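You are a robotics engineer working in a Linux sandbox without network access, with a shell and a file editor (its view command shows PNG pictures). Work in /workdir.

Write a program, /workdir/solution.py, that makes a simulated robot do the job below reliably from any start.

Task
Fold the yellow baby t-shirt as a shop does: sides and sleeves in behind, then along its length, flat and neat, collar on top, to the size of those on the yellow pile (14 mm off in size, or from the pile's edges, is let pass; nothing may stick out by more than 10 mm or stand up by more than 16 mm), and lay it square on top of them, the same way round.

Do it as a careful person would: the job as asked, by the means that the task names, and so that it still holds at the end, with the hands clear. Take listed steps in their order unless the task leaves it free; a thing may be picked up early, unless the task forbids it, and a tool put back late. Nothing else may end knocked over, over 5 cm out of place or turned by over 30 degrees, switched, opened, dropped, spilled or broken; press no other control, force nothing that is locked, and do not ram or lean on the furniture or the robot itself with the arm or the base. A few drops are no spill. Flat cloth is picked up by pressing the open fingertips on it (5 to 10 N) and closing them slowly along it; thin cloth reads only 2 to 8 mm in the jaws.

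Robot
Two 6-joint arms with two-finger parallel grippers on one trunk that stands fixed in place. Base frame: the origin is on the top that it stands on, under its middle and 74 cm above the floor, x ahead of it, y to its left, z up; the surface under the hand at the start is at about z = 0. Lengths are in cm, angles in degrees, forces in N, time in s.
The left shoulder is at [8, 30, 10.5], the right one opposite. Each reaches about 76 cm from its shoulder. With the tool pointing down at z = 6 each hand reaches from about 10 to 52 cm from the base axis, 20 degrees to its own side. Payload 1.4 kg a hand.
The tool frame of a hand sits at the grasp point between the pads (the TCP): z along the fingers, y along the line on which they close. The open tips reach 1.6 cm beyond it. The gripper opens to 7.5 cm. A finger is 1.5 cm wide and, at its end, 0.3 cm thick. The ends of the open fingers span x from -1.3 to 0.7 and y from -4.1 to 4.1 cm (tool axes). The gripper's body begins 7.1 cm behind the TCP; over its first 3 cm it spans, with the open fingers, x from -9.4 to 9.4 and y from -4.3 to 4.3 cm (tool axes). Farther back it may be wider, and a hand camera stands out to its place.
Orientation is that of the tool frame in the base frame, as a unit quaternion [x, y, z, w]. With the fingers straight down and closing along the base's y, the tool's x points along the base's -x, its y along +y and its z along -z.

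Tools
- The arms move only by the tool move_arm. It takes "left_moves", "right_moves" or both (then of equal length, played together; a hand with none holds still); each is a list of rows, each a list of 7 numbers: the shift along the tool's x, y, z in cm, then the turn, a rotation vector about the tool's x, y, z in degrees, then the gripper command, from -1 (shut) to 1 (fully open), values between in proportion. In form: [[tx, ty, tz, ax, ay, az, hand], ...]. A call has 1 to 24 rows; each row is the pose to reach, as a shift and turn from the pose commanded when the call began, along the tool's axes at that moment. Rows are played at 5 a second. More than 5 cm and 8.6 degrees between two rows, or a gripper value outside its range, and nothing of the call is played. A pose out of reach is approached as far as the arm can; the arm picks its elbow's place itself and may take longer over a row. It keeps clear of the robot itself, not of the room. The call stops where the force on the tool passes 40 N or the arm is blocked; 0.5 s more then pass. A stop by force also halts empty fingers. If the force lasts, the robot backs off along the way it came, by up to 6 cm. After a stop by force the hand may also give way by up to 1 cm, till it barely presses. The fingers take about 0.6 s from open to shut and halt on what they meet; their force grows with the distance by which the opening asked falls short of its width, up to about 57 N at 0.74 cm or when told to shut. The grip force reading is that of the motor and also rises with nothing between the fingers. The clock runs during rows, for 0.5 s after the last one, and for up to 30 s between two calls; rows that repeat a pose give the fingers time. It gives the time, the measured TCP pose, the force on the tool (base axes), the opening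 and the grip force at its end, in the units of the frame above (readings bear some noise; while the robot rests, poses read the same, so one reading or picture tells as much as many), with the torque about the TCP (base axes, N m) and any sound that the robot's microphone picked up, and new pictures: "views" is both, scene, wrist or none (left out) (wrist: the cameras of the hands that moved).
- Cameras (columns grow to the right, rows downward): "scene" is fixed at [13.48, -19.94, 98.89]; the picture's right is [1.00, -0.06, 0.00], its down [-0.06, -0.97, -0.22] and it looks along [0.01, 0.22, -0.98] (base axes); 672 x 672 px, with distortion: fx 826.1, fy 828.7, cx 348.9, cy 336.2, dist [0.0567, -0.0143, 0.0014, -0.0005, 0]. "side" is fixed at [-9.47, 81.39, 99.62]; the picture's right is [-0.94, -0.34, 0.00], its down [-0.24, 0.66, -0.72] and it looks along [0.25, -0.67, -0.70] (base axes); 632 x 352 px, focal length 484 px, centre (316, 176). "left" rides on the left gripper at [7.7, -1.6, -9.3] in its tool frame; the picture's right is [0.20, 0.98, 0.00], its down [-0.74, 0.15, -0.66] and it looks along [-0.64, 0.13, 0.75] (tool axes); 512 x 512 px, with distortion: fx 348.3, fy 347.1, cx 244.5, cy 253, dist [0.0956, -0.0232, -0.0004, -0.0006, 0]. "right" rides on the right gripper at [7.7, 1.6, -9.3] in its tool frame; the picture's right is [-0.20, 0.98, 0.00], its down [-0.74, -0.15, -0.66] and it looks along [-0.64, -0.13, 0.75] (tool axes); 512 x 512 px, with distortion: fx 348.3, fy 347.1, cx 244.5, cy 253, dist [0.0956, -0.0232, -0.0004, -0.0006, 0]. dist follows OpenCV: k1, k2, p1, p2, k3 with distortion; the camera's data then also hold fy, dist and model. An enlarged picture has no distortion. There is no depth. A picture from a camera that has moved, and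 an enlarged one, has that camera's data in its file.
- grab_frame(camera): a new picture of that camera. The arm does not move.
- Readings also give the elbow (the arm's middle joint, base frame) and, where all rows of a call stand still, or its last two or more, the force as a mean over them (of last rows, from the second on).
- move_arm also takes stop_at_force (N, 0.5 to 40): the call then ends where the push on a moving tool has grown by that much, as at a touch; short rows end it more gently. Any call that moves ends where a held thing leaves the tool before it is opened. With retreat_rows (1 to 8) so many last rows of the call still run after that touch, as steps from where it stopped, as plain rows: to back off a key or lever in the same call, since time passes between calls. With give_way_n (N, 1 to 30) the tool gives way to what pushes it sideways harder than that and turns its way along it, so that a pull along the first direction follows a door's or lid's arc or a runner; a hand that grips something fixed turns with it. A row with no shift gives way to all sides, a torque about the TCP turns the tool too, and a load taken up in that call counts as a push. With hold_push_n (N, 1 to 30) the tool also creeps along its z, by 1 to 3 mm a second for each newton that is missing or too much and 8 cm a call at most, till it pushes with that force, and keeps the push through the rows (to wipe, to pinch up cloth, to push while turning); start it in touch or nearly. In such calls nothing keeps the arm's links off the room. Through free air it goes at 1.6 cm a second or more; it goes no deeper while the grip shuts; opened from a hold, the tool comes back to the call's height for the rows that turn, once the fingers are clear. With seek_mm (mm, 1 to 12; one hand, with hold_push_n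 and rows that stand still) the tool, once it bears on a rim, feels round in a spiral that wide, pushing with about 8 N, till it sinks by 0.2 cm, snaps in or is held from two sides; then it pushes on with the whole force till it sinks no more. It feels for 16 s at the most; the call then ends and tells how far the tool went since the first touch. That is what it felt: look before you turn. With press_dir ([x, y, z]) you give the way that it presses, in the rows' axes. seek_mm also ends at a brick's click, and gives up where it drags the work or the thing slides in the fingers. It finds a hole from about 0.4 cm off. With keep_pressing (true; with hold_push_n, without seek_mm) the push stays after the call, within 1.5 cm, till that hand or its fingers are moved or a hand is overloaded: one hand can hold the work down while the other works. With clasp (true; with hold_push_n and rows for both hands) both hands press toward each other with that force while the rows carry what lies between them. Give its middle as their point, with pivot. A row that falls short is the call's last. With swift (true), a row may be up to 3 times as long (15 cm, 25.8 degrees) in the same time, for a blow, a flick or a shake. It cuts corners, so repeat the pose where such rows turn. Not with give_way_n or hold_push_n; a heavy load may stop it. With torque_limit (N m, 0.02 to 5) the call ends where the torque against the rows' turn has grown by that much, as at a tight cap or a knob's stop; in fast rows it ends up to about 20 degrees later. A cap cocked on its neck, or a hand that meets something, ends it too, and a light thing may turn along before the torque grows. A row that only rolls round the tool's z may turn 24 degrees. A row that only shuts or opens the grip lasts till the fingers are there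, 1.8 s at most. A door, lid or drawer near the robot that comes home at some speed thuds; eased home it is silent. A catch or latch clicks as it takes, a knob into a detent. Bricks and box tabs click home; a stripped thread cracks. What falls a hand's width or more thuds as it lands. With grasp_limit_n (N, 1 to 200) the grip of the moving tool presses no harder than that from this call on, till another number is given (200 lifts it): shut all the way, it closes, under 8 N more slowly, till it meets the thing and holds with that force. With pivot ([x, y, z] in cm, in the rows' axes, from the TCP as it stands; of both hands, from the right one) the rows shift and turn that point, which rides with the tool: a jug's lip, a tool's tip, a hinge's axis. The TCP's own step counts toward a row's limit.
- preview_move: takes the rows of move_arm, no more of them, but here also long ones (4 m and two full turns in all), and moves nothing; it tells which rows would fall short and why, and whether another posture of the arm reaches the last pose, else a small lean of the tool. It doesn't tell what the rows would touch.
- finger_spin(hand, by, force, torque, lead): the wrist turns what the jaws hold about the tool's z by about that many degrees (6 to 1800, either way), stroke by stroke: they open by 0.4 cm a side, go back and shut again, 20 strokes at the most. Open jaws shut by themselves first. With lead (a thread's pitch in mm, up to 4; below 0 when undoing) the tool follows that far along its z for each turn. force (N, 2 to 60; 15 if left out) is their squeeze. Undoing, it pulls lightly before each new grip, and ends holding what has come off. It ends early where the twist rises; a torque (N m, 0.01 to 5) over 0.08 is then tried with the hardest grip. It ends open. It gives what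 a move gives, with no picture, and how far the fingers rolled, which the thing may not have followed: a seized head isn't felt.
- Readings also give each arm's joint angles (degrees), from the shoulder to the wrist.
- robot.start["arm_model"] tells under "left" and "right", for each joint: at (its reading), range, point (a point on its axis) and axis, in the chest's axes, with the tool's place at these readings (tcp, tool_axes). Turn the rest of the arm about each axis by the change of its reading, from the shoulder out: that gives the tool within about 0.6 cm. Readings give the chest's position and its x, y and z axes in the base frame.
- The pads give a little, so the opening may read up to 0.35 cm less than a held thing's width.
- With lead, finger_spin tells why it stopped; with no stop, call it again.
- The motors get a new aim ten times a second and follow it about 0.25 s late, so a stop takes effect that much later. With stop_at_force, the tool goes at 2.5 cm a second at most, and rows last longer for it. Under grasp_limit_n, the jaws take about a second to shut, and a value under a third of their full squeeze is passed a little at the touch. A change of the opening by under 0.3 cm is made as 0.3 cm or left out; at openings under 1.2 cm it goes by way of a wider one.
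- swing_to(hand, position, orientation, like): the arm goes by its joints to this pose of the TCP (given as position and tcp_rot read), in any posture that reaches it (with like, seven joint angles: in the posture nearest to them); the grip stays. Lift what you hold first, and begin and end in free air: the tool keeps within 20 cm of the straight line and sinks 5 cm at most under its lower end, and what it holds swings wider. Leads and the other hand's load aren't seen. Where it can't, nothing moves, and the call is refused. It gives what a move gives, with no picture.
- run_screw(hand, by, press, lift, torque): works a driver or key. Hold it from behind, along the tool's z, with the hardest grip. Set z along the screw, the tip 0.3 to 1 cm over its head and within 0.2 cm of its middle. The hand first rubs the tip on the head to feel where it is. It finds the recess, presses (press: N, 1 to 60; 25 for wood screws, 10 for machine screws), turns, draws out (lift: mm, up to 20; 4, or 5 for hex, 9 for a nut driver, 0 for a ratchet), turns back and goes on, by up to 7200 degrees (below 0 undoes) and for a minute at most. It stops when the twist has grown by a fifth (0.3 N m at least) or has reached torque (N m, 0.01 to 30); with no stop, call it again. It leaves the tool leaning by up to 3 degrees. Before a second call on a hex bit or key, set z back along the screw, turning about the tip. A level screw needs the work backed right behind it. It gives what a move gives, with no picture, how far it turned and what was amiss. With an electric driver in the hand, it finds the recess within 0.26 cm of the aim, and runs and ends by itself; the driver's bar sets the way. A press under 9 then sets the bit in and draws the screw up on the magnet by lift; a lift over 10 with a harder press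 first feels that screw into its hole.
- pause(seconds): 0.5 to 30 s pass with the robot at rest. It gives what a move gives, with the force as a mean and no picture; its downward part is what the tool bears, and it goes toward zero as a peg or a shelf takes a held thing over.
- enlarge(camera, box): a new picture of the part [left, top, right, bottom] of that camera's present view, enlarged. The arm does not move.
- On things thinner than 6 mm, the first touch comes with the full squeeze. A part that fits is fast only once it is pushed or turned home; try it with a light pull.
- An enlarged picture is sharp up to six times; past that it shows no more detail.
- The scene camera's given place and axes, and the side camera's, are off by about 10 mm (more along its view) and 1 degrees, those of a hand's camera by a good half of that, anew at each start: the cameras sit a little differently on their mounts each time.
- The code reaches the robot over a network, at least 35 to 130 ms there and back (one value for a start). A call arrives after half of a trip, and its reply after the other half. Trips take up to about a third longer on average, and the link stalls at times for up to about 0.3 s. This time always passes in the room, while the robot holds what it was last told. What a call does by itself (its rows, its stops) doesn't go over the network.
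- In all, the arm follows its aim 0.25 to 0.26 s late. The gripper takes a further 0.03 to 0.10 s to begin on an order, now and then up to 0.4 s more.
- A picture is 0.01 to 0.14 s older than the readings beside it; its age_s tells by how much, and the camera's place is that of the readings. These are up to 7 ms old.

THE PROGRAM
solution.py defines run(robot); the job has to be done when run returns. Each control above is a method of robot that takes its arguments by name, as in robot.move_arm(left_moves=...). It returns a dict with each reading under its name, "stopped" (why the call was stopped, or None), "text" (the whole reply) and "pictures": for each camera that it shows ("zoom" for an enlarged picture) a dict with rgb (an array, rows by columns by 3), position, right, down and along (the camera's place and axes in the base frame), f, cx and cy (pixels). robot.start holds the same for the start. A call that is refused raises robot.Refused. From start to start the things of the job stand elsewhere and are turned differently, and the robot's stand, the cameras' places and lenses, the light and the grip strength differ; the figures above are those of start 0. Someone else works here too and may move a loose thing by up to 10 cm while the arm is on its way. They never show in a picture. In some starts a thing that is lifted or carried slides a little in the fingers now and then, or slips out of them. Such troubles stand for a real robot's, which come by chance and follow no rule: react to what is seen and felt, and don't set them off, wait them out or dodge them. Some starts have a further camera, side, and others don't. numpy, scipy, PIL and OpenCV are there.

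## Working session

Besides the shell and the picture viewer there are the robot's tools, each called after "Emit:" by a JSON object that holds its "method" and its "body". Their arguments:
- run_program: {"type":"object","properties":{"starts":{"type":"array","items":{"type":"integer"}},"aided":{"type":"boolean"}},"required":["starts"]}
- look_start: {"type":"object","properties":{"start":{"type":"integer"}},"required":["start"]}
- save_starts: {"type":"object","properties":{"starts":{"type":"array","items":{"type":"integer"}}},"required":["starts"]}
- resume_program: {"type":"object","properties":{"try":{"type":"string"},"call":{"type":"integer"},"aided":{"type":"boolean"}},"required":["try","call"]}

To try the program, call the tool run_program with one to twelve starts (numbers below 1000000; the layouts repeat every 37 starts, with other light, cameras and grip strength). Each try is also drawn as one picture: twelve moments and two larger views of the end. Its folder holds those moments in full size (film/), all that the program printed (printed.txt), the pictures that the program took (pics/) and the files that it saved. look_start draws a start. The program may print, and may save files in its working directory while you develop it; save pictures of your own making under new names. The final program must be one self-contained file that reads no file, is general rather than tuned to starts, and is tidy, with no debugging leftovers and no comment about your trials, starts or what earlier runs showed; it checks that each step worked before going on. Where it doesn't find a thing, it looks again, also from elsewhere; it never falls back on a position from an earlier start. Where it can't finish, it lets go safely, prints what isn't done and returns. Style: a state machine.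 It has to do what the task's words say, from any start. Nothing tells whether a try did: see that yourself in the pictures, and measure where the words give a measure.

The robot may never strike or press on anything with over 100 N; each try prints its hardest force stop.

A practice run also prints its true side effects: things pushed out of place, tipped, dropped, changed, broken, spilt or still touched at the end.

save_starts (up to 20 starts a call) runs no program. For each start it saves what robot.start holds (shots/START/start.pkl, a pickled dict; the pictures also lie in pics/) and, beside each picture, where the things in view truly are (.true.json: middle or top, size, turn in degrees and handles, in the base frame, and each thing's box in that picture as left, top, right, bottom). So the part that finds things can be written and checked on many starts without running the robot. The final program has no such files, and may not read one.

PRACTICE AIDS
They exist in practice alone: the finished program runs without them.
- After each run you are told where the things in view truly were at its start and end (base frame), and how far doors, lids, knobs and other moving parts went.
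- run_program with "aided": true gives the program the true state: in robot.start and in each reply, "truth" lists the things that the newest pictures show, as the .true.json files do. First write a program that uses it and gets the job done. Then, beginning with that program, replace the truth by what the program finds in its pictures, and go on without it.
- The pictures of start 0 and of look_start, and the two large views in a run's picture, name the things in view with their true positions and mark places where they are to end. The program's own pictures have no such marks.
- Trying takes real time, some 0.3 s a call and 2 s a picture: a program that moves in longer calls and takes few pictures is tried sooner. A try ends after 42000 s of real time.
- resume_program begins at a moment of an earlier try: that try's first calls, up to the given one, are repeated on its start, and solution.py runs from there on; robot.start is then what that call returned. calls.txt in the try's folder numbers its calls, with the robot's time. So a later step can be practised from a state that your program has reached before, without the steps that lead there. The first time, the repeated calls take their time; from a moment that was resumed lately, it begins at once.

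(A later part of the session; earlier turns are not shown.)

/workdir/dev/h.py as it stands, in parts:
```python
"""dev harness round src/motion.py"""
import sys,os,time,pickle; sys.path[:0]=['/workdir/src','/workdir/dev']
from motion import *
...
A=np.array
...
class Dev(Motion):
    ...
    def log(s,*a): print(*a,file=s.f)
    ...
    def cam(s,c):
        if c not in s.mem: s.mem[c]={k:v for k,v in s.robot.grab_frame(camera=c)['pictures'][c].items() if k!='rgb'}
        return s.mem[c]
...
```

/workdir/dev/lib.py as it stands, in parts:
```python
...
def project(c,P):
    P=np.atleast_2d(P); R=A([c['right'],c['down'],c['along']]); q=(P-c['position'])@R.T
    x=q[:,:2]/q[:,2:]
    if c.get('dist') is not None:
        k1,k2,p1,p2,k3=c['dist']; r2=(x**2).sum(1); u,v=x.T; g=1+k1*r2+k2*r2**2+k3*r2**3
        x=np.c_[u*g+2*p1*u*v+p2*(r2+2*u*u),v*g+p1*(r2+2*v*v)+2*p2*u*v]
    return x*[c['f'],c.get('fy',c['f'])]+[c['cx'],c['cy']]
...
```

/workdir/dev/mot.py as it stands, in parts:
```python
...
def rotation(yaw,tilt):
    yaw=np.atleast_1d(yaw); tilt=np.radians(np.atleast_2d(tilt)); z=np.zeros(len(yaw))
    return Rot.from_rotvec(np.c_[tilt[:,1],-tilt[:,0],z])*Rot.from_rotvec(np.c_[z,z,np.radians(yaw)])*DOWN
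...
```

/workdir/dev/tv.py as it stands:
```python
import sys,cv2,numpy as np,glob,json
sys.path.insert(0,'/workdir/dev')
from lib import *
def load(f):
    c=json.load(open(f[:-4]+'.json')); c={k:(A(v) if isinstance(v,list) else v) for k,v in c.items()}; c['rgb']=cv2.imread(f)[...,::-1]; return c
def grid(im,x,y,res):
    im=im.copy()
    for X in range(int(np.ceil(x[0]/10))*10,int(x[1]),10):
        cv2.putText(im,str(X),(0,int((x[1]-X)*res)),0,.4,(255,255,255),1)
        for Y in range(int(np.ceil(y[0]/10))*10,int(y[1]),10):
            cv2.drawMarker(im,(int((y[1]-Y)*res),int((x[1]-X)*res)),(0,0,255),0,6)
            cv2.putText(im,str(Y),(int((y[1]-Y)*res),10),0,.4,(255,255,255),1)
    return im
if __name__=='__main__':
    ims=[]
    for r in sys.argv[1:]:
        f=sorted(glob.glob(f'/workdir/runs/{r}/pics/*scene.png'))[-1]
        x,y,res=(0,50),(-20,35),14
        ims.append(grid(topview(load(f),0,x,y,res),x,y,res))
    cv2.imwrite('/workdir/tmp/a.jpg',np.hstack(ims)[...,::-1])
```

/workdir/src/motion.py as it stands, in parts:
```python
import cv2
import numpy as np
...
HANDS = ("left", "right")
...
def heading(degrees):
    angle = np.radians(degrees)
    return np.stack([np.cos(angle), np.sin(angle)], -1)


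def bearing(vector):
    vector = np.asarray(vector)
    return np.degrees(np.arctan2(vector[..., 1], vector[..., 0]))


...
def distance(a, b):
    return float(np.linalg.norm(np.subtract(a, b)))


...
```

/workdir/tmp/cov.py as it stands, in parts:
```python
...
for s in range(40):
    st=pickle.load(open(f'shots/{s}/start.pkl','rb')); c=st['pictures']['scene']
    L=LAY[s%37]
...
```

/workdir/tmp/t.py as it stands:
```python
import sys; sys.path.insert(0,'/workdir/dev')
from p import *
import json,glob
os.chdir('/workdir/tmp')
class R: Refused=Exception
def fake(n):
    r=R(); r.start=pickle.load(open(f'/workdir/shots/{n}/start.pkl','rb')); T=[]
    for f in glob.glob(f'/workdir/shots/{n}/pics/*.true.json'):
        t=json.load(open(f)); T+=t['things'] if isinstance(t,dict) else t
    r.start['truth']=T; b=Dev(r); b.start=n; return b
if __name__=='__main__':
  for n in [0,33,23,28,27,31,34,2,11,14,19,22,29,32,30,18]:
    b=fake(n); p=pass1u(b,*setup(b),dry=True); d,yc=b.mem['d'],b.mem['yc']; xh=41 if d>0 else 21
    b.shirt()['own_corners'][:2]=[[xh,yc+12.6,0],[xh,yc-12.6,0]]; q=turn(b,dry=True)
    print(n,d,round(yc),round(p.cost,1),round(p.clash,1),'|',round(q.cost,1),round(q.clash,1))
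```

View /workdir/tmp/a.jpg

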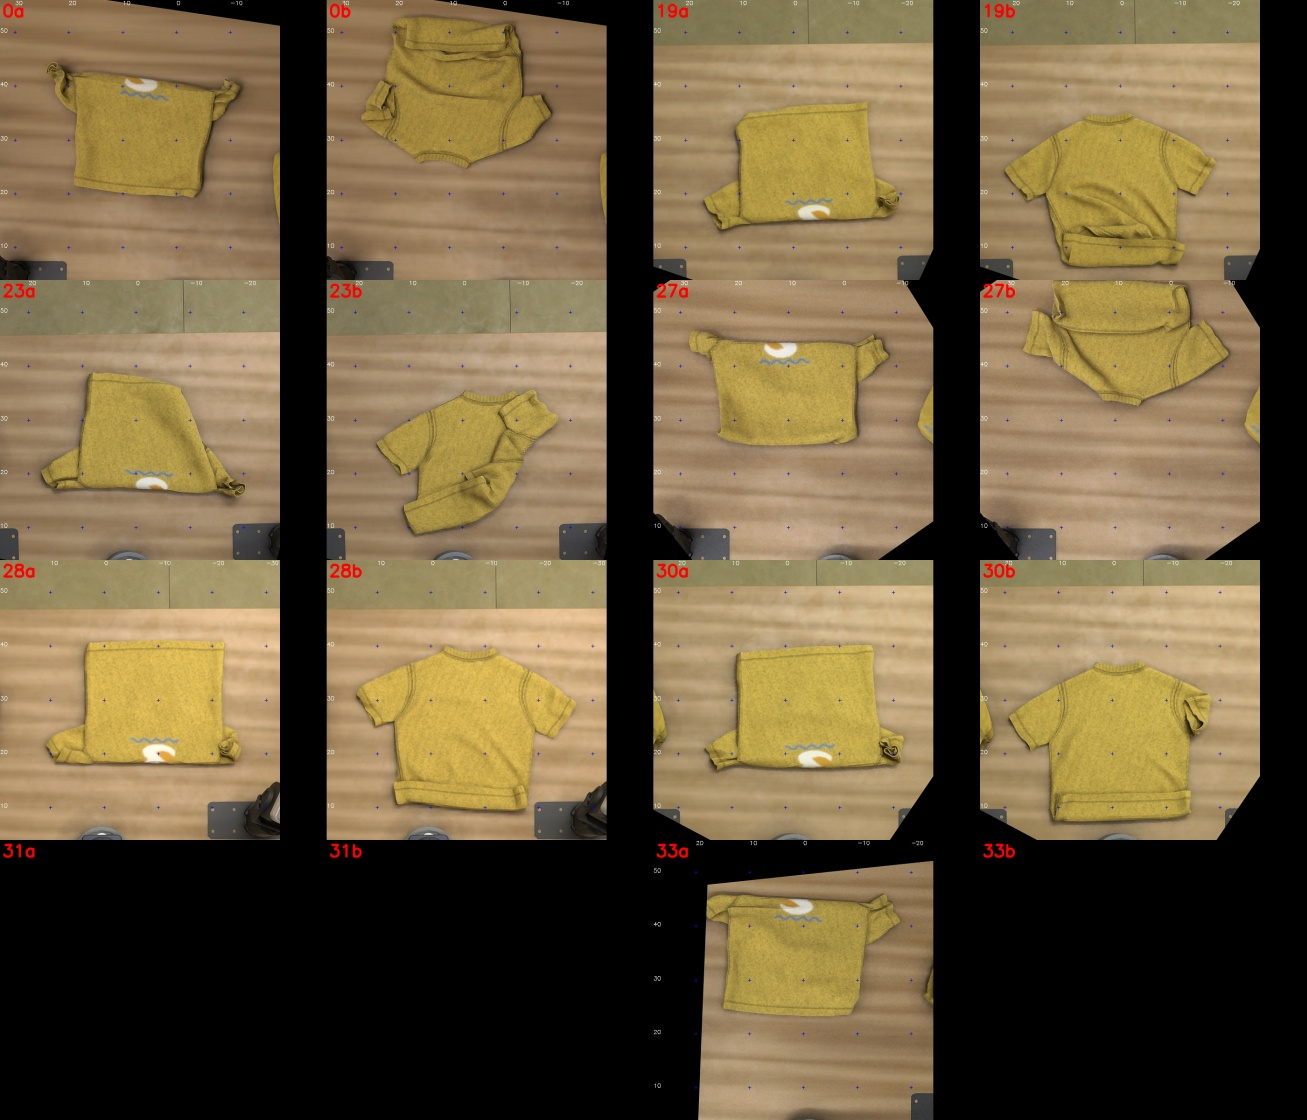

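```bash
cd /workdir && tail -6 runs/020_start33/log.txt | cut -c1-260; cat runs/020_start31/log.txt | cut -c1-200 | head -8; grep -h "lay #\|down #1" runs/020_start{0,28,30,23,19}/log.txt | cut -c1-200; python3 - <<'E'
import sys; sys.path.insert(0,'/workdir/tmp')
from t import *
b=fake(33); print(b.arm['left'].range)
E
```

```text
down #9 t=29.2 w=484 | l [26.9 13.9  0.4] d=[ 0.1 -0.1  1.2] [2. 0. 0.] o=4.0 | r [27.3 -5.9  0.4] d=[-0.1  0.1  1.2] [2. 0. 0.] o=4.0
close #10 t=34.8 w=604 | l [27.  13.5  0.3] d=[ 0.2 -0.6  1.1] [2. 0. 0.] o=0.22 | r [27.4 -5.7  0.5] d=[0.  0.3 1.3] [2. 0. 0.] o=0.41
PINCH 0 1 ('left', 0.22) ('right', 0.41)
turn #11 t=40.0 w=674 | l [51.1 11.8  1.7] d=[ 0.4 -1.6  0.7] [ 0. 32.  0.] o=0.22 | r [50.7 -8.2  0.9] d=[ 0.   1.4 -0.1] [ 0. 32.  0.] o=0.33
TROUBLE a pose is out of reach ["left hand out of reach, approached as far as the arm can: row 1 (row 1: the arm can't take that pose from this posture; short by 0.0 cm and 3.0 degrees)"]
open #12 t=46.1 w=723 | l [51.3 11.1  1.9] d=[0. 0. 0.] [-1. 34. -5.] o=3.0 | r [50.7 -9.   0.8] d=[0. 0. 0.] [-0. 32.  1.] o=3.03
  plan cost=15.3 clash=-0.5 cpu=1.0
down #1 t=6.1 w=39 | l [11.6  4.3  0.7] d=[-0.2 -0.4  1.5] [-88.   0.   0.] o=3.97 | r [31.2 -2.7  0.7] d=[ 0.1 -0.   1.5] [117.   0.   0.] o=3.97
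close #2 t=11.7 w=200 | l [12.2  4.5  0.6] d=[ 0.4 -0.2  1.4] [-88.   0.   0.] o=0.61 | r [32.1 -2.   0.6] d=[1.  0.7 1.4] [117.   0.   0.] o=0.0
PINCH 0 1 ('left', 0.61) ('right', 0.0)
retry #3 t=12.6 w=221 | r [31.2 -3.   2.3] d=[ 0.2 -0.3 -0.4] [117.   0.   0.] o=0.0
retry #4 t=13.8 w=247 | r [31.  -2.9  2.5] d=[-0.1 -0.2 -0.2] [117.   0.   0.] o=4.96
retry #5 t=15.0 w=278 | r [31.1 -2.7  0.7] d=[0.  0.  1.7] [117.   0.   0.] o=4.93
close #6 t=20.6 w=405 | r [32.3 -1.7  0.6] d=[1.2 1.  1.6] [117.   0.   0.] o=0.06
down #1 t=5.2 w=37 | l [11.5 -0.7  0.5] d=[-0.1  0.   1.3] [-90.   0.   0.] o=4.0 | r [32.1 -3.4  0.1] d=[0.1 0.2 0.9] [-50.   0.   0.] o=4.0
lay #3 t=15.5 w=327 | l [24.  23.7 26.8] d=[-0.  -0.7 -0.2] [-15.  35.  -8.] o=0.45 | r [ 24.3 -10.   27.1] d=[0.3 0.8 0.1] [38. 19. 28.] o=0.4
lay #5 t=21.6 w=474 | l [42.7 23.2  1.4] d=[-0.3 -1.2 -0.1] [-90.   0.   0.] o=0.45 | r [43.2 -9.6  1.8] d=[0.2 1.2 0.3] [90.  0.  0.] o=0.4
down #10 t=30.1 w=547 | l [25.4 15.5  0.2] d=[0.1 0.1 1. ] [-4.  0.  0.] o=4.05 | r [24.1 -2.1  0.6] d=[0.1 0.3 1.4] [-4.  0.  0.] o=4.0
down #1 t=4.6 w=25 | l [ 7.5 10.7  0.6] d=[-0.  -0.1  1.4] [-69.   0.  -8.] o=3.98 | r [25.8  1.7  0.7] d=[-0.1  0.1  1.5] [71.  0.  0.] o=4.0
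lay #3 t=13.2 w=255 | l [36.  10.7 26.9] d=[-0.  -0.3 -0.1] [-83.  24. -23.] o=0.26 | r [ 35.9 -23.8  26.7] d=[-0.1  0.4 -0.3] [84. 27.  5.] o=0.55
lay #4 t=16.8 w=338 | l [19.  10.2  1.3] d=[ 0.  -0.8 -0.2] [-90.   0.   0.] o=0.26 | r [ 19.3 -23.7   1.4] d=[ 0.3  0.5 -0.1] [90.  0.  0.] o=0.55
down #1 t=5.0 w=37 | l [16.  17.8  0.6] d=[ 0.  -0.1  1.4] [-67.  -8.   8.] o=3.99 | r [35.   9.3  0.8] d=[0.3 0.2 1.6] [73.  0.  8.] o=3.99
lay #3 t=10.1 w=201 | l [35.8 15.7 26.7] d=[-0.2 -0.5 -0.3] [-82.  25. -12.] o=0.3 | r [ 35.8 -18.3  27.1] d=[-0.2  0.7  0.1] [69. 26. 18.] o=0.36
lay #4 t=14.1 w=331 | l [19.2 15.3  1.4] d=[ 0.2 -0.9 -0.1] [-90.   0.   0.] o=0.27 | r [ 19.4 -18.1   1.3] d=[ 0.4  0.9 -0.2] [90.  0.  0.] o=0.36
down #1 t=4.5 w=19 | l [11.   9.6  0.4] d=[-0.1 -0.2  1.2] [-69.   0.   0.] o=3.99 | r [29.4  0.8  0.8] d=[-0.   0.3  1.6] [71.  0.  0.] o=3.99
lay #3 t=13.4 w=259 | l [35.9 16.3 26.8] d=[-0.1 -0.6 -0.2] [-83.  26. -11.] o=0.29 | r [ 36.  -17.6  26.6] d=[-0.   0.7 -0.4] [99. 26. 10.] o=0.44
lay #4 t=17.4 w=343 | l [19.1 16.1  1.5] d=[ 0.1 -0.8 -0. ] [-90.   0.   0.] o=0.29 | r [ 19.5 -17.2   1.6] d=[0.5 1.1 0.1] [90.  0.  0.] o=0.44
down #10 t=28.6 w=414 | l [36.   5.2  0.7] d=[ 0.5 -0.4  1.5] [-23.  16.  -8.] o=3.99 | r [31.3 -3.9  0.8] d=[-0.   0.3  1.6] [-38. -16.  16.] o=4.03
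down #1 t=4.8 w=21 | l [19.9 14.1  0.5] d=[-0.  -0.2  1.3] [-85.   0.   0.] o=3.99 | r [35.1  0.3  0.8] d=[0.2 0.1 1.6] [55.  0.  0.] o=3.99
lay #3 t=13.3 w=253 | l [36.  16.9 26.8] d=[ 0.  -0.7 -0.2] [-88.  26. -11.] o=0.42 | r [ 35.9 -17.   26.9] d=[-0.1  0.6 -0.1] [78. 26. 19.] o=0.49
lay #4 t=17.2 w=344 | l [19.2 16.6  1.4] d=[ 0.2 -1.  -0.1] [-90.   0.   0.] o=0.42 | r [ 19.3 -16.6   1.5] d=[0.3 1.  0. ] [90.  0.  0.] o=0.49
[[-148.  173.]
 [ -88.  118.]
 [   2.  175.]
 [ -88.   88.]
 [   2.  178.]
 [-118.  118.]]
```

```bash
cd /workdir && cat > tmp/col.py <<'E'
import sys; sys.path[:0]=['/workdir/src','/workdir/dev']
from h import *
T=[]
for s in range(0,40):
    st=pickle.load(open(f'shots/{s}/start.pkl','rb')); c=st['pictures']['scene']
    im=cv2.GaussianBlur(c['rgb'].astype(np.float32),(0,0),1.2); ok=im.max(2)>55; L=np.log(im+4)
    a=(L[...,1]-L[...,0])[ok]; b=(L[...,1]-L[...,2])[ok]
    H=np.histogram2d(b,a,bins=[160,160],range=[[-.2,1.6],[-.6,.2]])[0][::-1]
    H=cv2.applyColorMap((np.log1p(H)/8*255).clip(0,255).astype(np.uint8),cv2.COLORMAP_JET)
    for v in(.5,1): cv2.line(H,(0,int((1.6-v)/1.8*160)),(160,int((1.6-v)/1.8*160)),(255,255,255),1)
    cv2.line(H,(80,0),(80,160),(255,255,255),1); cv2.putText(H,str(s),(2,14),0,.5,(255,255,255),1); T.append(H)
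cv2.imwrite('tmp/a.jpg',np.vstack([np.hstack(T[i:i+8]) for i in range(0,40,8)]),[1,92])
print({k:(v if k!='rgb' else v.shape) for k,v in st['pictures']['left'].items()}); print(st.keys())
E
python3 tmp/col.py
```

```text
{'position': array([32.04, 28.08, 20.85]), 'right': array([-0.2036,  0.979 , -0.0024]), 'down': array([0.756 , 0.1587, 0.6351]), 'along': array([ 0.6222,  0.1274, -0.7724]), 'f': 348.3, 'cx': 244.5, 'cy': 253.0, 'fy': 347.1, 'dist': array([ 0.0956, -0.0232, -0.0004, -0.0006,  0.    ]), 'model': 'radial', 'age_s': 0.031, 'rgb': (512, 512, 3)}
dict_keys(['stopped', 'text', 'time_s', 'left_position', 'left_tcp_rot', 'left_force', 'left_moment', 'left_opening', 'left_gripper_force', 'left_joint angles', 'left_elbow', 'right_position', 'right_tcp_rot', 'right_force', 'right_moment', 'right_opening', 'right_gripper_force', 'right_joint angles', 'right_elbow', 'chest position', 'chest axes', 'pictures', 'arm_model'])
```

View /workdir/tmp/a.jpg

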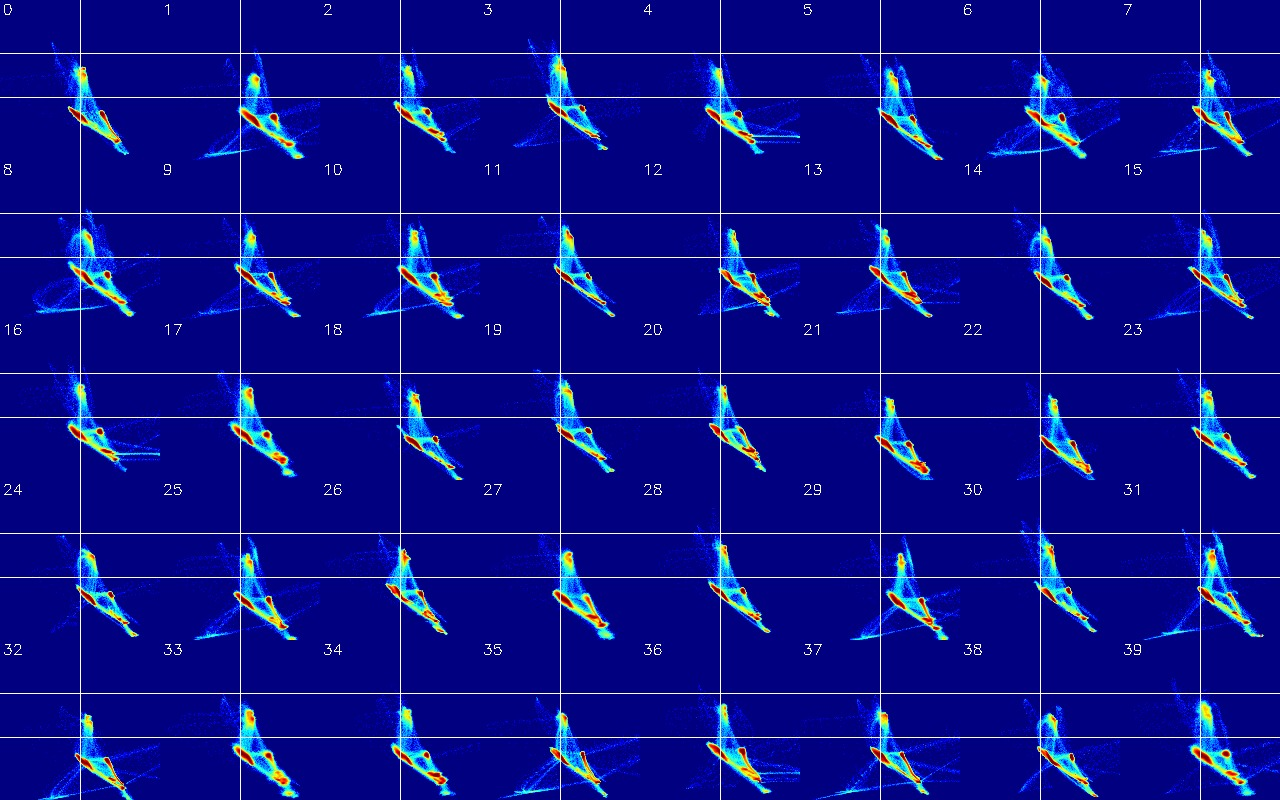

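```bash
cd /workdir && cat > tmp/tips.py <<'E'
import sys; sys.path[:0]=['/workdir/src','/workdir/dev']
from h import *
T=[]
for s in [0,1,2,3,4,5]:
  st=pickle.load(open(f'shots/{s}/start.pkl','rb'))
  for h in HANDS:
    c=st['pictures'][h]; R=Rotation.from_quat(st[h+'_tcp_rot']); im=c['rgb'].copy()
    P=A([[x,y,z] for y in(-3.75,3.75) for x,z in((-1.3,1.6),(.7,1.6),(0,0))])
    for u in project(c,st[h+'_position']+R.apply(P)): cv2.circle(im,tuple(int(v) for v in u),2,(255,0,0),-1)
    T.append(im[60:400,40:490])
cv2.imwrite('tmp/a.jpg',np.vstack([np.hstack(T[i:i+3]) for i in range(0,12,3)])[...,::-1],[1,92])
E
python3 tmp/tips.py
```

```text
(no output)
```

View /workdir/tmp/a.jpg

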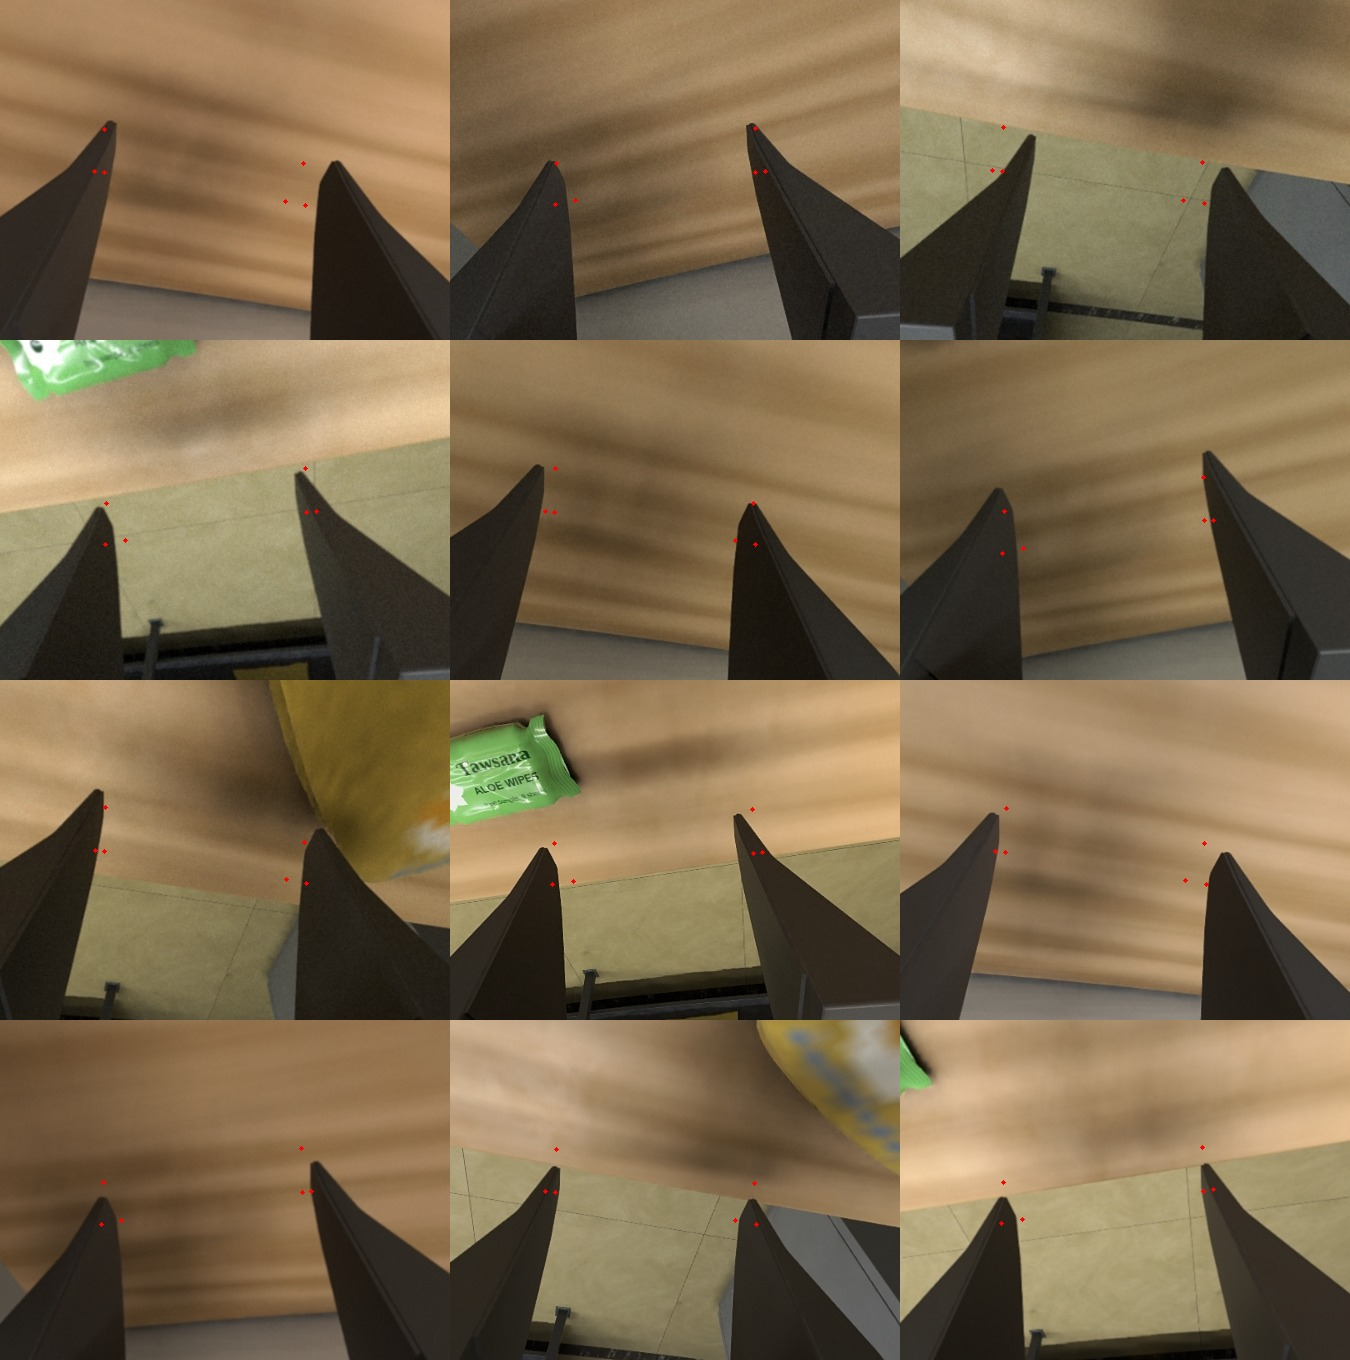

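```bash
cd /workdir && cat > src/vision.py <<'E'
from motion import *

# ---------------------------------------------------------------- pictures

UNSEEN, TABLE, CLOTH, OTHER_THING, GREY = range(5)
FINGER_POINT = np.array([.45, 3.9, 1.6])
CLOTH_HEIGHT = .4


def colour_labels(rgb):
    """Sort pixels by their colour, whatever their brightness."""
    smooth = cv2.GaussianBlur(rgb.astype(np.float32), (0, 0), 1)
    red, green, blue = np.log(smooth + 4).transpose(2, 0, 1)
    cold, warm = green - red, green - blue
    off_wood = cold + .45 * warm + .075
    labels = np.full(cold.shape, OTHER_THING, np.uint8)
    labels[(np.abs(off_wood) < .075) & (warm > .05)] = TABLE
    labels[(warm > .52) & (off_wood > .11) & (cold < -.08)] = CLOTH
    labels[(warm > .3) & (off_wood > 0) & (cold < -.13) & (labels == OTHER_THING)] = TABLE
    labels[(np.hypot(cold, warm) < .13) | (smooth.max(2) < 50)] = GREY
    return labels


class View:
    """A picture with its camera."""

    def __init__(self, picture):
        self.rgb, self.position = picture["rgb"], np.array(picture["position"], float)
        self.axes = np.array([picture["right"], picture["down"], picture["along"]], float)
        self.lens = np.array([[picture["f"], 0, picture["cx"]], [0, picture.get("fy", picture["f"]), picture["cy"]],
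                              [0, 0, 1]], float)
        self.dist = np.array(picture.get("dist", np.zeros(5)), float)
        self.labels = colour_labels(self.rgb)

    def moved(self, change, pivot=None):
        """The view with its camera shifted (cm) and turned (degrees) about a point."""
        other, turn = copy.copy(self), Rotation.from_rotvec(change[3:], degrees=True)
        pivot = self.position if pivot is None else pivot
        other.position, other.axes = pivot + turn.apply(self.position - pivot) + change[:3], turn.apply(self.axes)
        return other

    def pixels(self, points):
        local = (points - self.position) @ self.axes.T
        flat = local[..., :2] / np.maximum(local[..., 2:], 1e-3)
        square = np.minimum((flat ** 2).sum(-1, keepdims=True), 2)
        flat = flat * (1 + self.dist[0] * square + self.dist[1] * square ** 2)
        return flat * np.diag(self.lens)[:2] + self.lens[:2, 2]

    def rays(self, pixels):
        flat = cv2.undistortPoints(np.array(pixels, float).reshape(-1, 1, 2), self.lens, self.dist)[:, 0]
        return np.c_[flat, np.ones(len(flat))]

    def ground(self, rays, height):
        """Where rays meet a level plane."""
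        rays = rays @ self.axes
        return self.position[:2] + rays[:, :2] * (height - self.position[2]) / np.minimum(rays[:, 2:], -.05)
E
sed -i 's/^import cv2/import copy\n\nimport cv2/' src/motion.py
cat > tmp/lab.py <<'E'
import sys; sys.path[:0]=['/workdir/src','/workdir/dev']
from h import *; from vision import *
PAL=A([[0,0,0],[150,100,60],[255,255,0],[0,120,255],[90,90,90]],np.uint8)
if __name__=='__main__':
  T=[]
  for s in [0,1,6,8,13,14,21,25,33,35,37,38]:
    st=pickle.load(open(f'shots/{s}/start.pkl','rb')); v=View(st['pictures']['scene']); w=View(st['pictures']['left' if s%2 else 'right'])
    T.append(np.hstack([cv2.resize(x,(224,224),interpolation=cv2.INTER_AREA) for x in(v.rgb,PAL[v.labels],PAL[w.labels])]))
  cv2.imwrite('tmp/a.jpg',np.vstack([np.hstack(T[i:i+2]) for i in range(0,12,2)])[...,::-1],[1,92])
E
python3 tmp/lab.py
```

```text
(no output)
```

View /workdir/tmp/a.jpg

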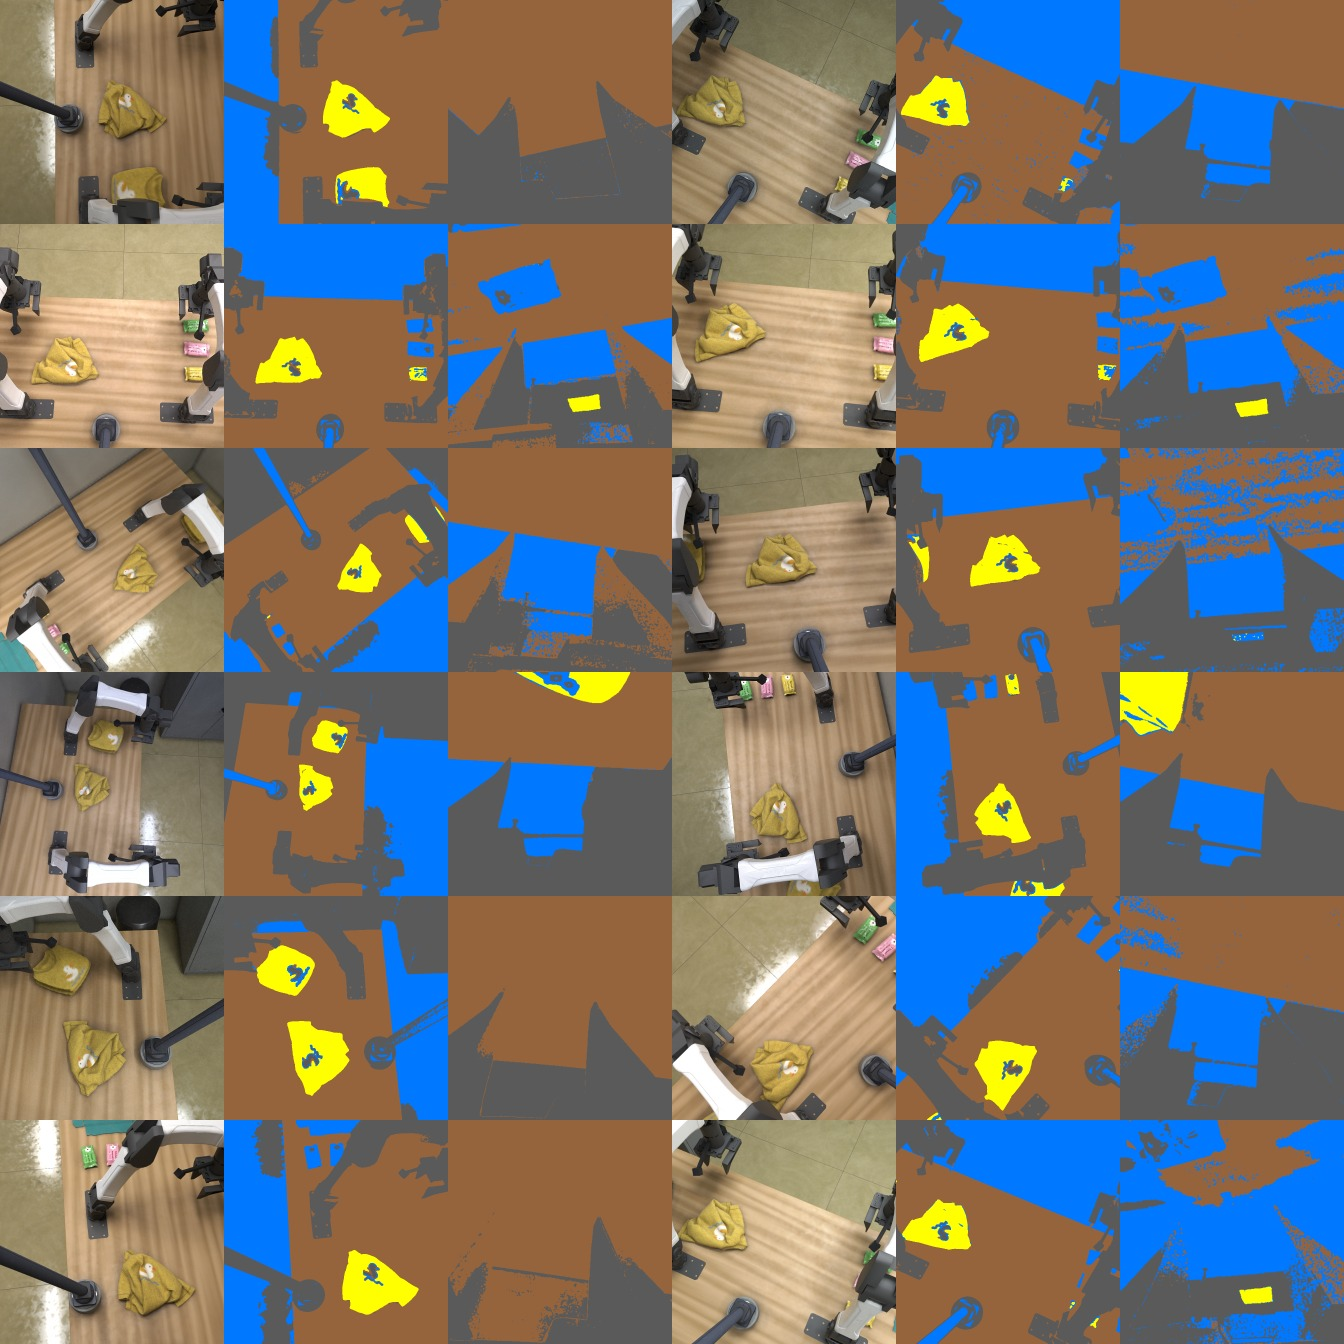

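```bash
cd /workdir && python3 - <<'E'
s=open('src/vision.py').read()
a=s.index('def colour_labels'); b=s.index('class View')
s=s[:a]+'''def colour_labels(rgb):
    """Sort pixels by their hue, with the wood of the table as the colour reference."""
    smooth = cv2.GaussianBlur(rgb.astype(np.float32), (0, 0), 1)
    red, green, blue = np.log(smooth + 4).transpose(2, 0, 1)
    cold, warm = green - red, green - blue
    dim = smooth.max(2) < .42 * np.percentile(smooth.max(2), 75)
    off_wood = cold + .45 * warm + .075
    wood = ~dim & (cold < -.1) & (warm > .1) & (warm < .55) & (np.abs(off_wood) < .13)
    wood_warm = .3
    if wood.mean() > .05:
        off_wood, wood_warm = off_wood - np.median(off_wood[wood]), np.median(warm[wood])
    labels = np.full(cold.shape, OTHER_THING, np.uint8)
    labels[(warm > .05) & (off_wood > -.08) & ((off_wood < .065) | (cold < -.14))] = TABLE
    labels[(np.hypot(cold, warm) < .13) | dim] = GREY
    labels[(warm > .37 + wood_warm / 2) & (off_wood > .1) & (cold < -.06) & (smooth.max(2) > 30)] = CLOTH
    return labels


'''+s[b:]
s+='''

def fingertip_pixel(view, expected):
    """The point of the dark finger that reaches up into a wrist picture near the expected pixel."""
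    left, top = np.maximum(np.round(expected).astype(int) - [45, 45], 0)
    patch = cv2.GaussianBlur(view.rgb[top:top + 130, left:left + 90].max(2), (0, 0), 1)
    dark = patch < (np.percentile(patch[:40], 30) + np.percentile(patch[90:], 15)) / 2
    parts = ndimage.label(dark)[0]
    rows, columns = np.nonzero(parts == np.argmax(np.bincount(parts[-1], minlength=2)[1:]) + 1)
    if len(rows) < 400 or rows.min() < 3:
        return None
    return np.array([left + columns[rows <= rows.min() + 2].mean(), top + rows.min()])


def mount_error(view, position, rotation, opening):
    """How far a wrist camera sits from its given place, in its own axes, told by the fingertips."""
    tips = position + rotation.apply((FINGER_POINT + [0, opening / 2, 0]) * [[1, 1, 1], [1, -1, 1]])
    seen = [fingertip_pixel(view, pixel) for pixel in view.pixels(tips)]
    if any(pixel is None for pixel in seen):
        return None
    fit = optimize.least_squares(lambda shift: np.r_[
        (view.pixels(tips - shift @ view.axes) - seen).ravel() / 2, shift / .6], np.zeros(3))
    return fit.x if fit.cost < 15 else None
'''
s=s.replace("FINGER_POINT = np.array([.45, 3.9, 1.6])","FINGER_POINT = np.array([.6, .15, 1.6])")
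open('src/vision.py','w').write(s)
E
cat > tmp/tips.py <<'E'
import sys; sys.path[:0]=['/workdir/src','/workdir/dev']
from h import *; from vision import *
D=[];E={h:[] for h in HANDS}
for s in range(40):
  st=pickle.load(open(f'shots/{s}/start.pkl','rb'))
  for h in HANDS:
    v=View(st['pictures'][h]); R=Rotation.from_quat(st[h+'_tcp_rot']); p=A(st[h+'_position'])
    e=mount_error(v,p,R,7.5)
    if e is None: print('none',s,h); continue
    E[h].append(R.inv().apply(e@v.axes))
for h in HANDS: print(h,np.mean(E[h],0).round(2),np.std(E[h],0).round(2),np.abs(E[h]).max(0).round(2))
E
python3 tmp/tips.py; python3 tmp/lab.py
```

```text
left [-0.08  0.11  0.29] [0.52 0.35 0.6 ] [1.3  1.04 1.36]
right [0.13 0.07 0.08] [0.41 0.32 0.4 ] [0.87 0.63 0.93]
```

View /workdir/tmp/a.jpg

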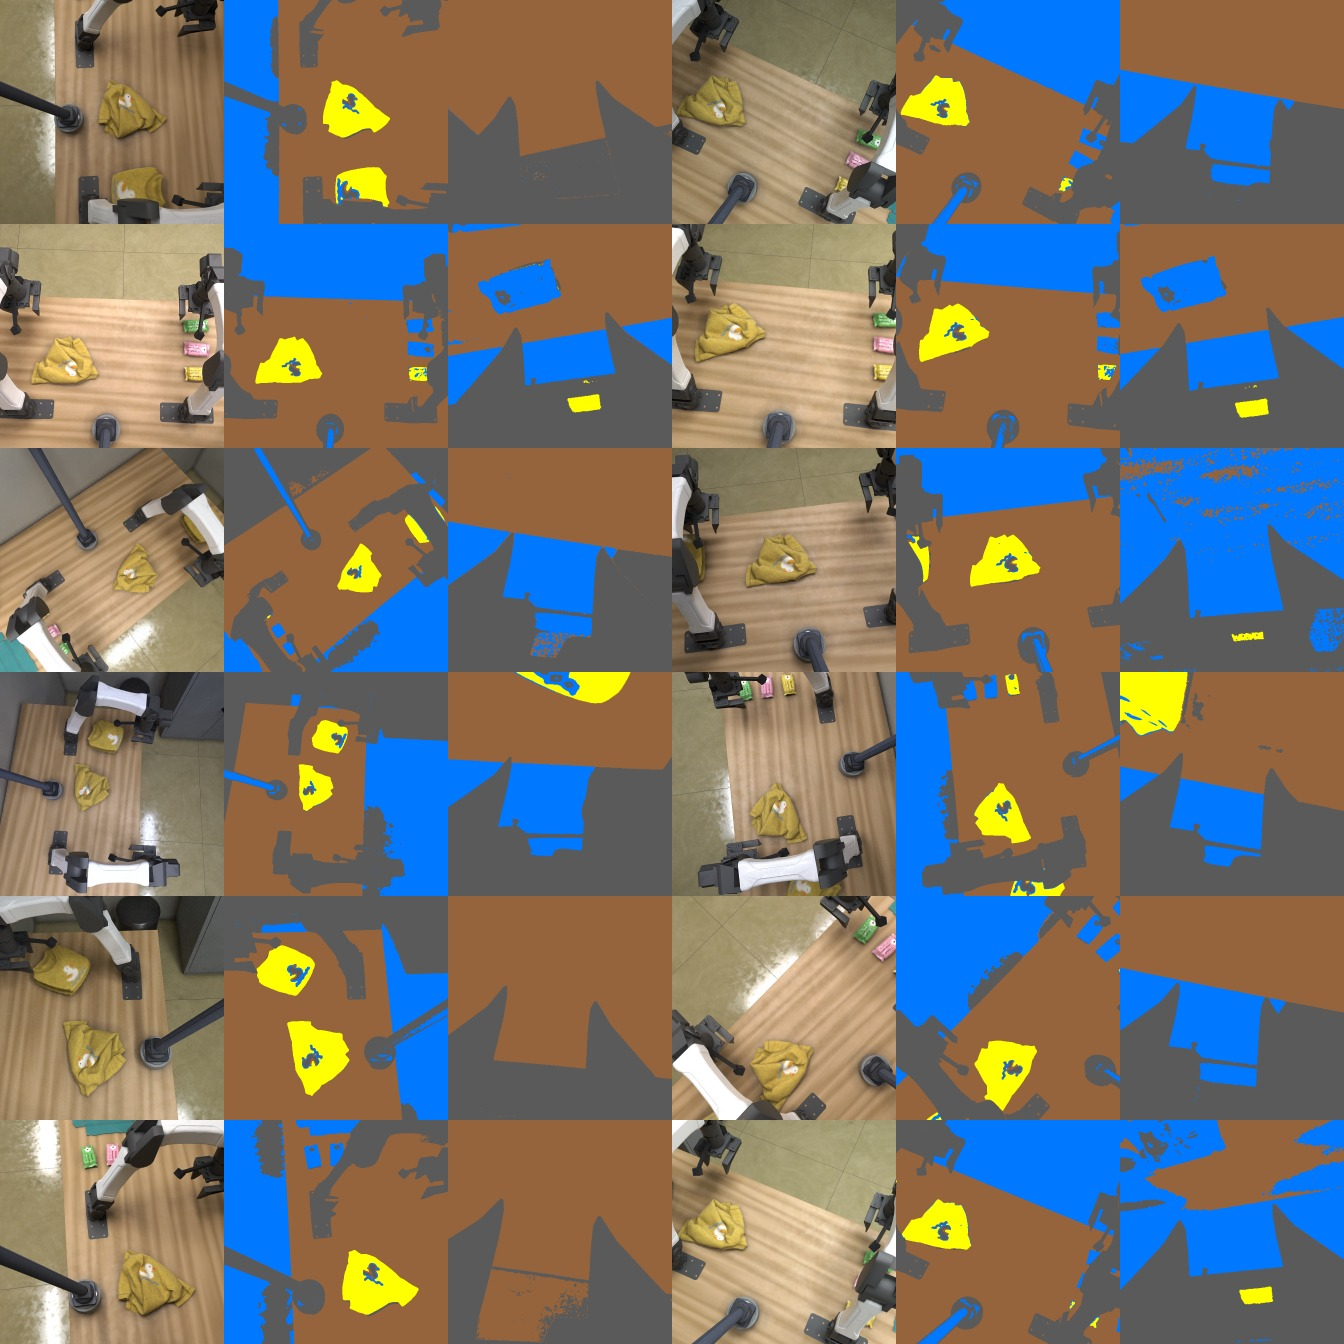

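```bash
cd /workdir && cat >> src/vision.py <<'E'


# ---------------------------------------------------------------- the table from above

CELL = .2
GRID = np.stack(np.meshgrid(np.arange(-8, 64, CELL), np.arange(-68, 68, CELL), indexing="ij"), -1)


def cells(points):
    return np.moveaxis((np.asarray(points)[..., :2] - GRID[0, 0]) / CELL, -1, 0)


def look_up(grid, points, order=0):
    return ndimage.map_coordinates(grid, cells(points), order=order, mode="nearest")


def disc(radius):
    return cv2.getStructuringElement(cv2.MORPH_ELLIPSE, (2 * round(radius / CELL) + 1,) * 2)


def grown(mask, radius):
    return cv2.dilate(mask.astype(np.uint8), disc(radius)) > 0


def shrunk(mask, radius):
    return ~grown(~mask, radius)


class Map:
    """Labels and colours on a level plane; each view fills in what is still hidden."""

    def __init__(self, views, height=CLOTH_HEIGHT):
        self.height, self.labels = height, np.full(GRID.shape[:2], UNSEEN, np.uint8)
        self.rgb = np.zeros((*GRID.shape[:2], 3), np.uint8)
        for view in views:
            self.add(view)

    def add(self, view):
        points = np.dstack([GRID, np.full(GRID.shape[:2], self.height)])
        pixels = view.pixels(points).astype(np.float32)
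        labels = cv2.remap(view.labels, pixels, None, cv2.INTER_NEAREST)
        labels[np.linalg.norm(GRID - view.position[:2], axis=-1) > 2.2 * (view.position[2] - self.height)] = UNSEEN
        hidden = grown(shrunk(np.isin(self.labels, (UNSEEN, GREY)), 2.5), 3)
        fill = (self.labels == UNSEEN) | (hidden & ~np.isin(labels, (UNSEEN, GREY)))
        self.labels[fill] = labels[fill]
        self.rgb[fill] = cv2.remap(view.rgb, pixels, None, cv2.INTER_LINEAR)[fill]

    def shapes(self):
        """The pieces of yellow cloth, largest first; a print on them counts as cloth."""
        cloth = grown(shrunk(self.labels == CLOTH, .2), .2)
        plain = grown(shrunk((self.labels == TABLE) & ~grown(cloth, .2), .4), .6)
        parts, count = ndimage.label(~plain & ~cloth & (self.labels != UNSEEN))
        small = np.bincount(parts.ravel()) * CELL ** 2 < 70
        prints = small[parts] & shrunk(grown(cloth, 4), 4)
        parts, count = ndimage.label(ndimage.binary_fill_holes(cloth | grown(shrunk(prints, .2), .4) & ~plain))
        areas = np.bincount(parts.ravel()) * CELL ** 2
        return [Shape(parts == i, self) for i in np.argsort(-areas[1:]) + 1 if areas[i] > 60]


class Shape:
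    """One piece of cloth on a map."""

    def __init__(self, mask, table):
        self.mask, self.map = mask, table
        self.area, self.centre = mask.sum() * CELL ** 2, GRID[mask].mean(0)
        self.gap = cv2.GaussianBlur(CELL * np.where(mask, .5 - ndimage.distance_transform_edt(mask),
                                                    ndimage.distance_transform_edt(~mask) - .5), (0, 0), 1)
        contour = max(cv2.findContours(mask.astype(np.uint8), cv2.RETR_EXTERNAL, cv2.CHAIN_APPROX_NONE)[0], key=len)
        ring = ndimage.gaussian_filter1d(GRID[contour[:, 0, 1], contour[:, 0, 0]], 1.5, axis=0, mode="wrap")
        along = np.r_[0, np.cumsum(np.linalg.norm(np.diff(ring, axis=0), axis=1))]
        ring = np.array([np.interp(np.arange(0, along[-1], .25), along, column) for column in ring.T]).T
        tangent = bearing(np.roll(ring, -2, 0) - np.roll(ring, 2, 0))
        self.outward = heading(tangent - 90)
        self.outline = ring + CELL / 2 * self.outward
        self.hidden = grown(shrunk(np.isin(table.labels, (UNSEEN, GREY)) & ~mask, .6), 1.2)
        self.seen = ~look_up(self.hidden, self.outline)

    def gaps(self, points):
        """Distance outside the outline; below zero inside."""
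        return look_up(self.gap, points, 1)
E
cat > dev/draw.py <<'E'
from vision import *
def tile(table,c,half=18,res=12,shapes=(),marks=(),lines=(),text=''):
    X,Y=np.meshgrid(c[0]+half-np.arange(int(2*half*res))/res,c[1]+half-np.arange(int(2*half*res))/res,indexing='ij'); q=cells(np.dstack([X,Y])).astype(np.float32)
    im=cv2.remap(table.rgb,q[1],q[0],cv2.INTER_CUBIC); P=lambda p:(int(round((c[1]+half-p[1])*res)),int(round((c[0]+half-p[0])*res)))
    for s in shapes:
        for p,ok in zip(s.outline[::2],s.seen[::2]): cv2.circle(im,P(p),0,(0,0,255) if ok else (255,0,255),-1)
    for l in lines: cv2.polylines(im,[np.array([P(p) for p in l])],False,(255,255,255),1,cv2.LINE_AA)
    for p in marks: cv2.circle(im,P(p),3,(255,0,0),-1)
    for i,t in enumerate(str(text).split('\n')): cv2.putText(im,t,(3,16+16*i),0,.5,(255,255,255),1,cv2.LINE_AA)
    return im
def sheet(T,cols,name='/workdir/tmp/a.jpg'):
    T=list(T)+[0*T[0]]*(-len(T)%cols); cv2.imwrite(name,np.vstack([np.hstack(T[i:i+cols]) for i in range(0,len(T),cols)])[...,::-1],[1,92])
E
cat > tmp/heap.py <<'E'
import sys; sys.path[:0]=['/workdir/src','/workdir/dev']
from h import *; from draw import *
LAY=pickle.load(open('/workdir/tmp/lay.pkl','rb')); T=[]
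for s in [0,1,13,21,33,35]:
    st=pickle.load(open(f'shots/{s}/start.pkl','rb')); t=time.time(); m=Map([View(st['pictures']['scene'])]); S=m.shapes(); L=LAY[s%37]
    sh=min(S,key=lambda x:distance(x.centre,(L['c0']+L['c1'])/2)); print(s,time.time()-t,[round(x.area) for x in S],np.mean(sh.gaps(sh.outline+sh.outward)))
    T.append(tile(m,sh.centre,16,14,S,text=s))
sheet(T,3)
E
python3 tmp/heap.py
```

```text
0 0.17974090576171875 [318, 136] 0.9484093279082471
1 0.14673709869384766 [315] 0.940568150550518
13 0.14957451820373535 [321, 79] 0.9458126659427781
21 0.14518165588378906 [302, 283] 0.9453579877145287
33 0.14947867393493652 [317, 301] 0.9535495081794265
35 0.1394181251525879 [308] 0.9505498377681473
```

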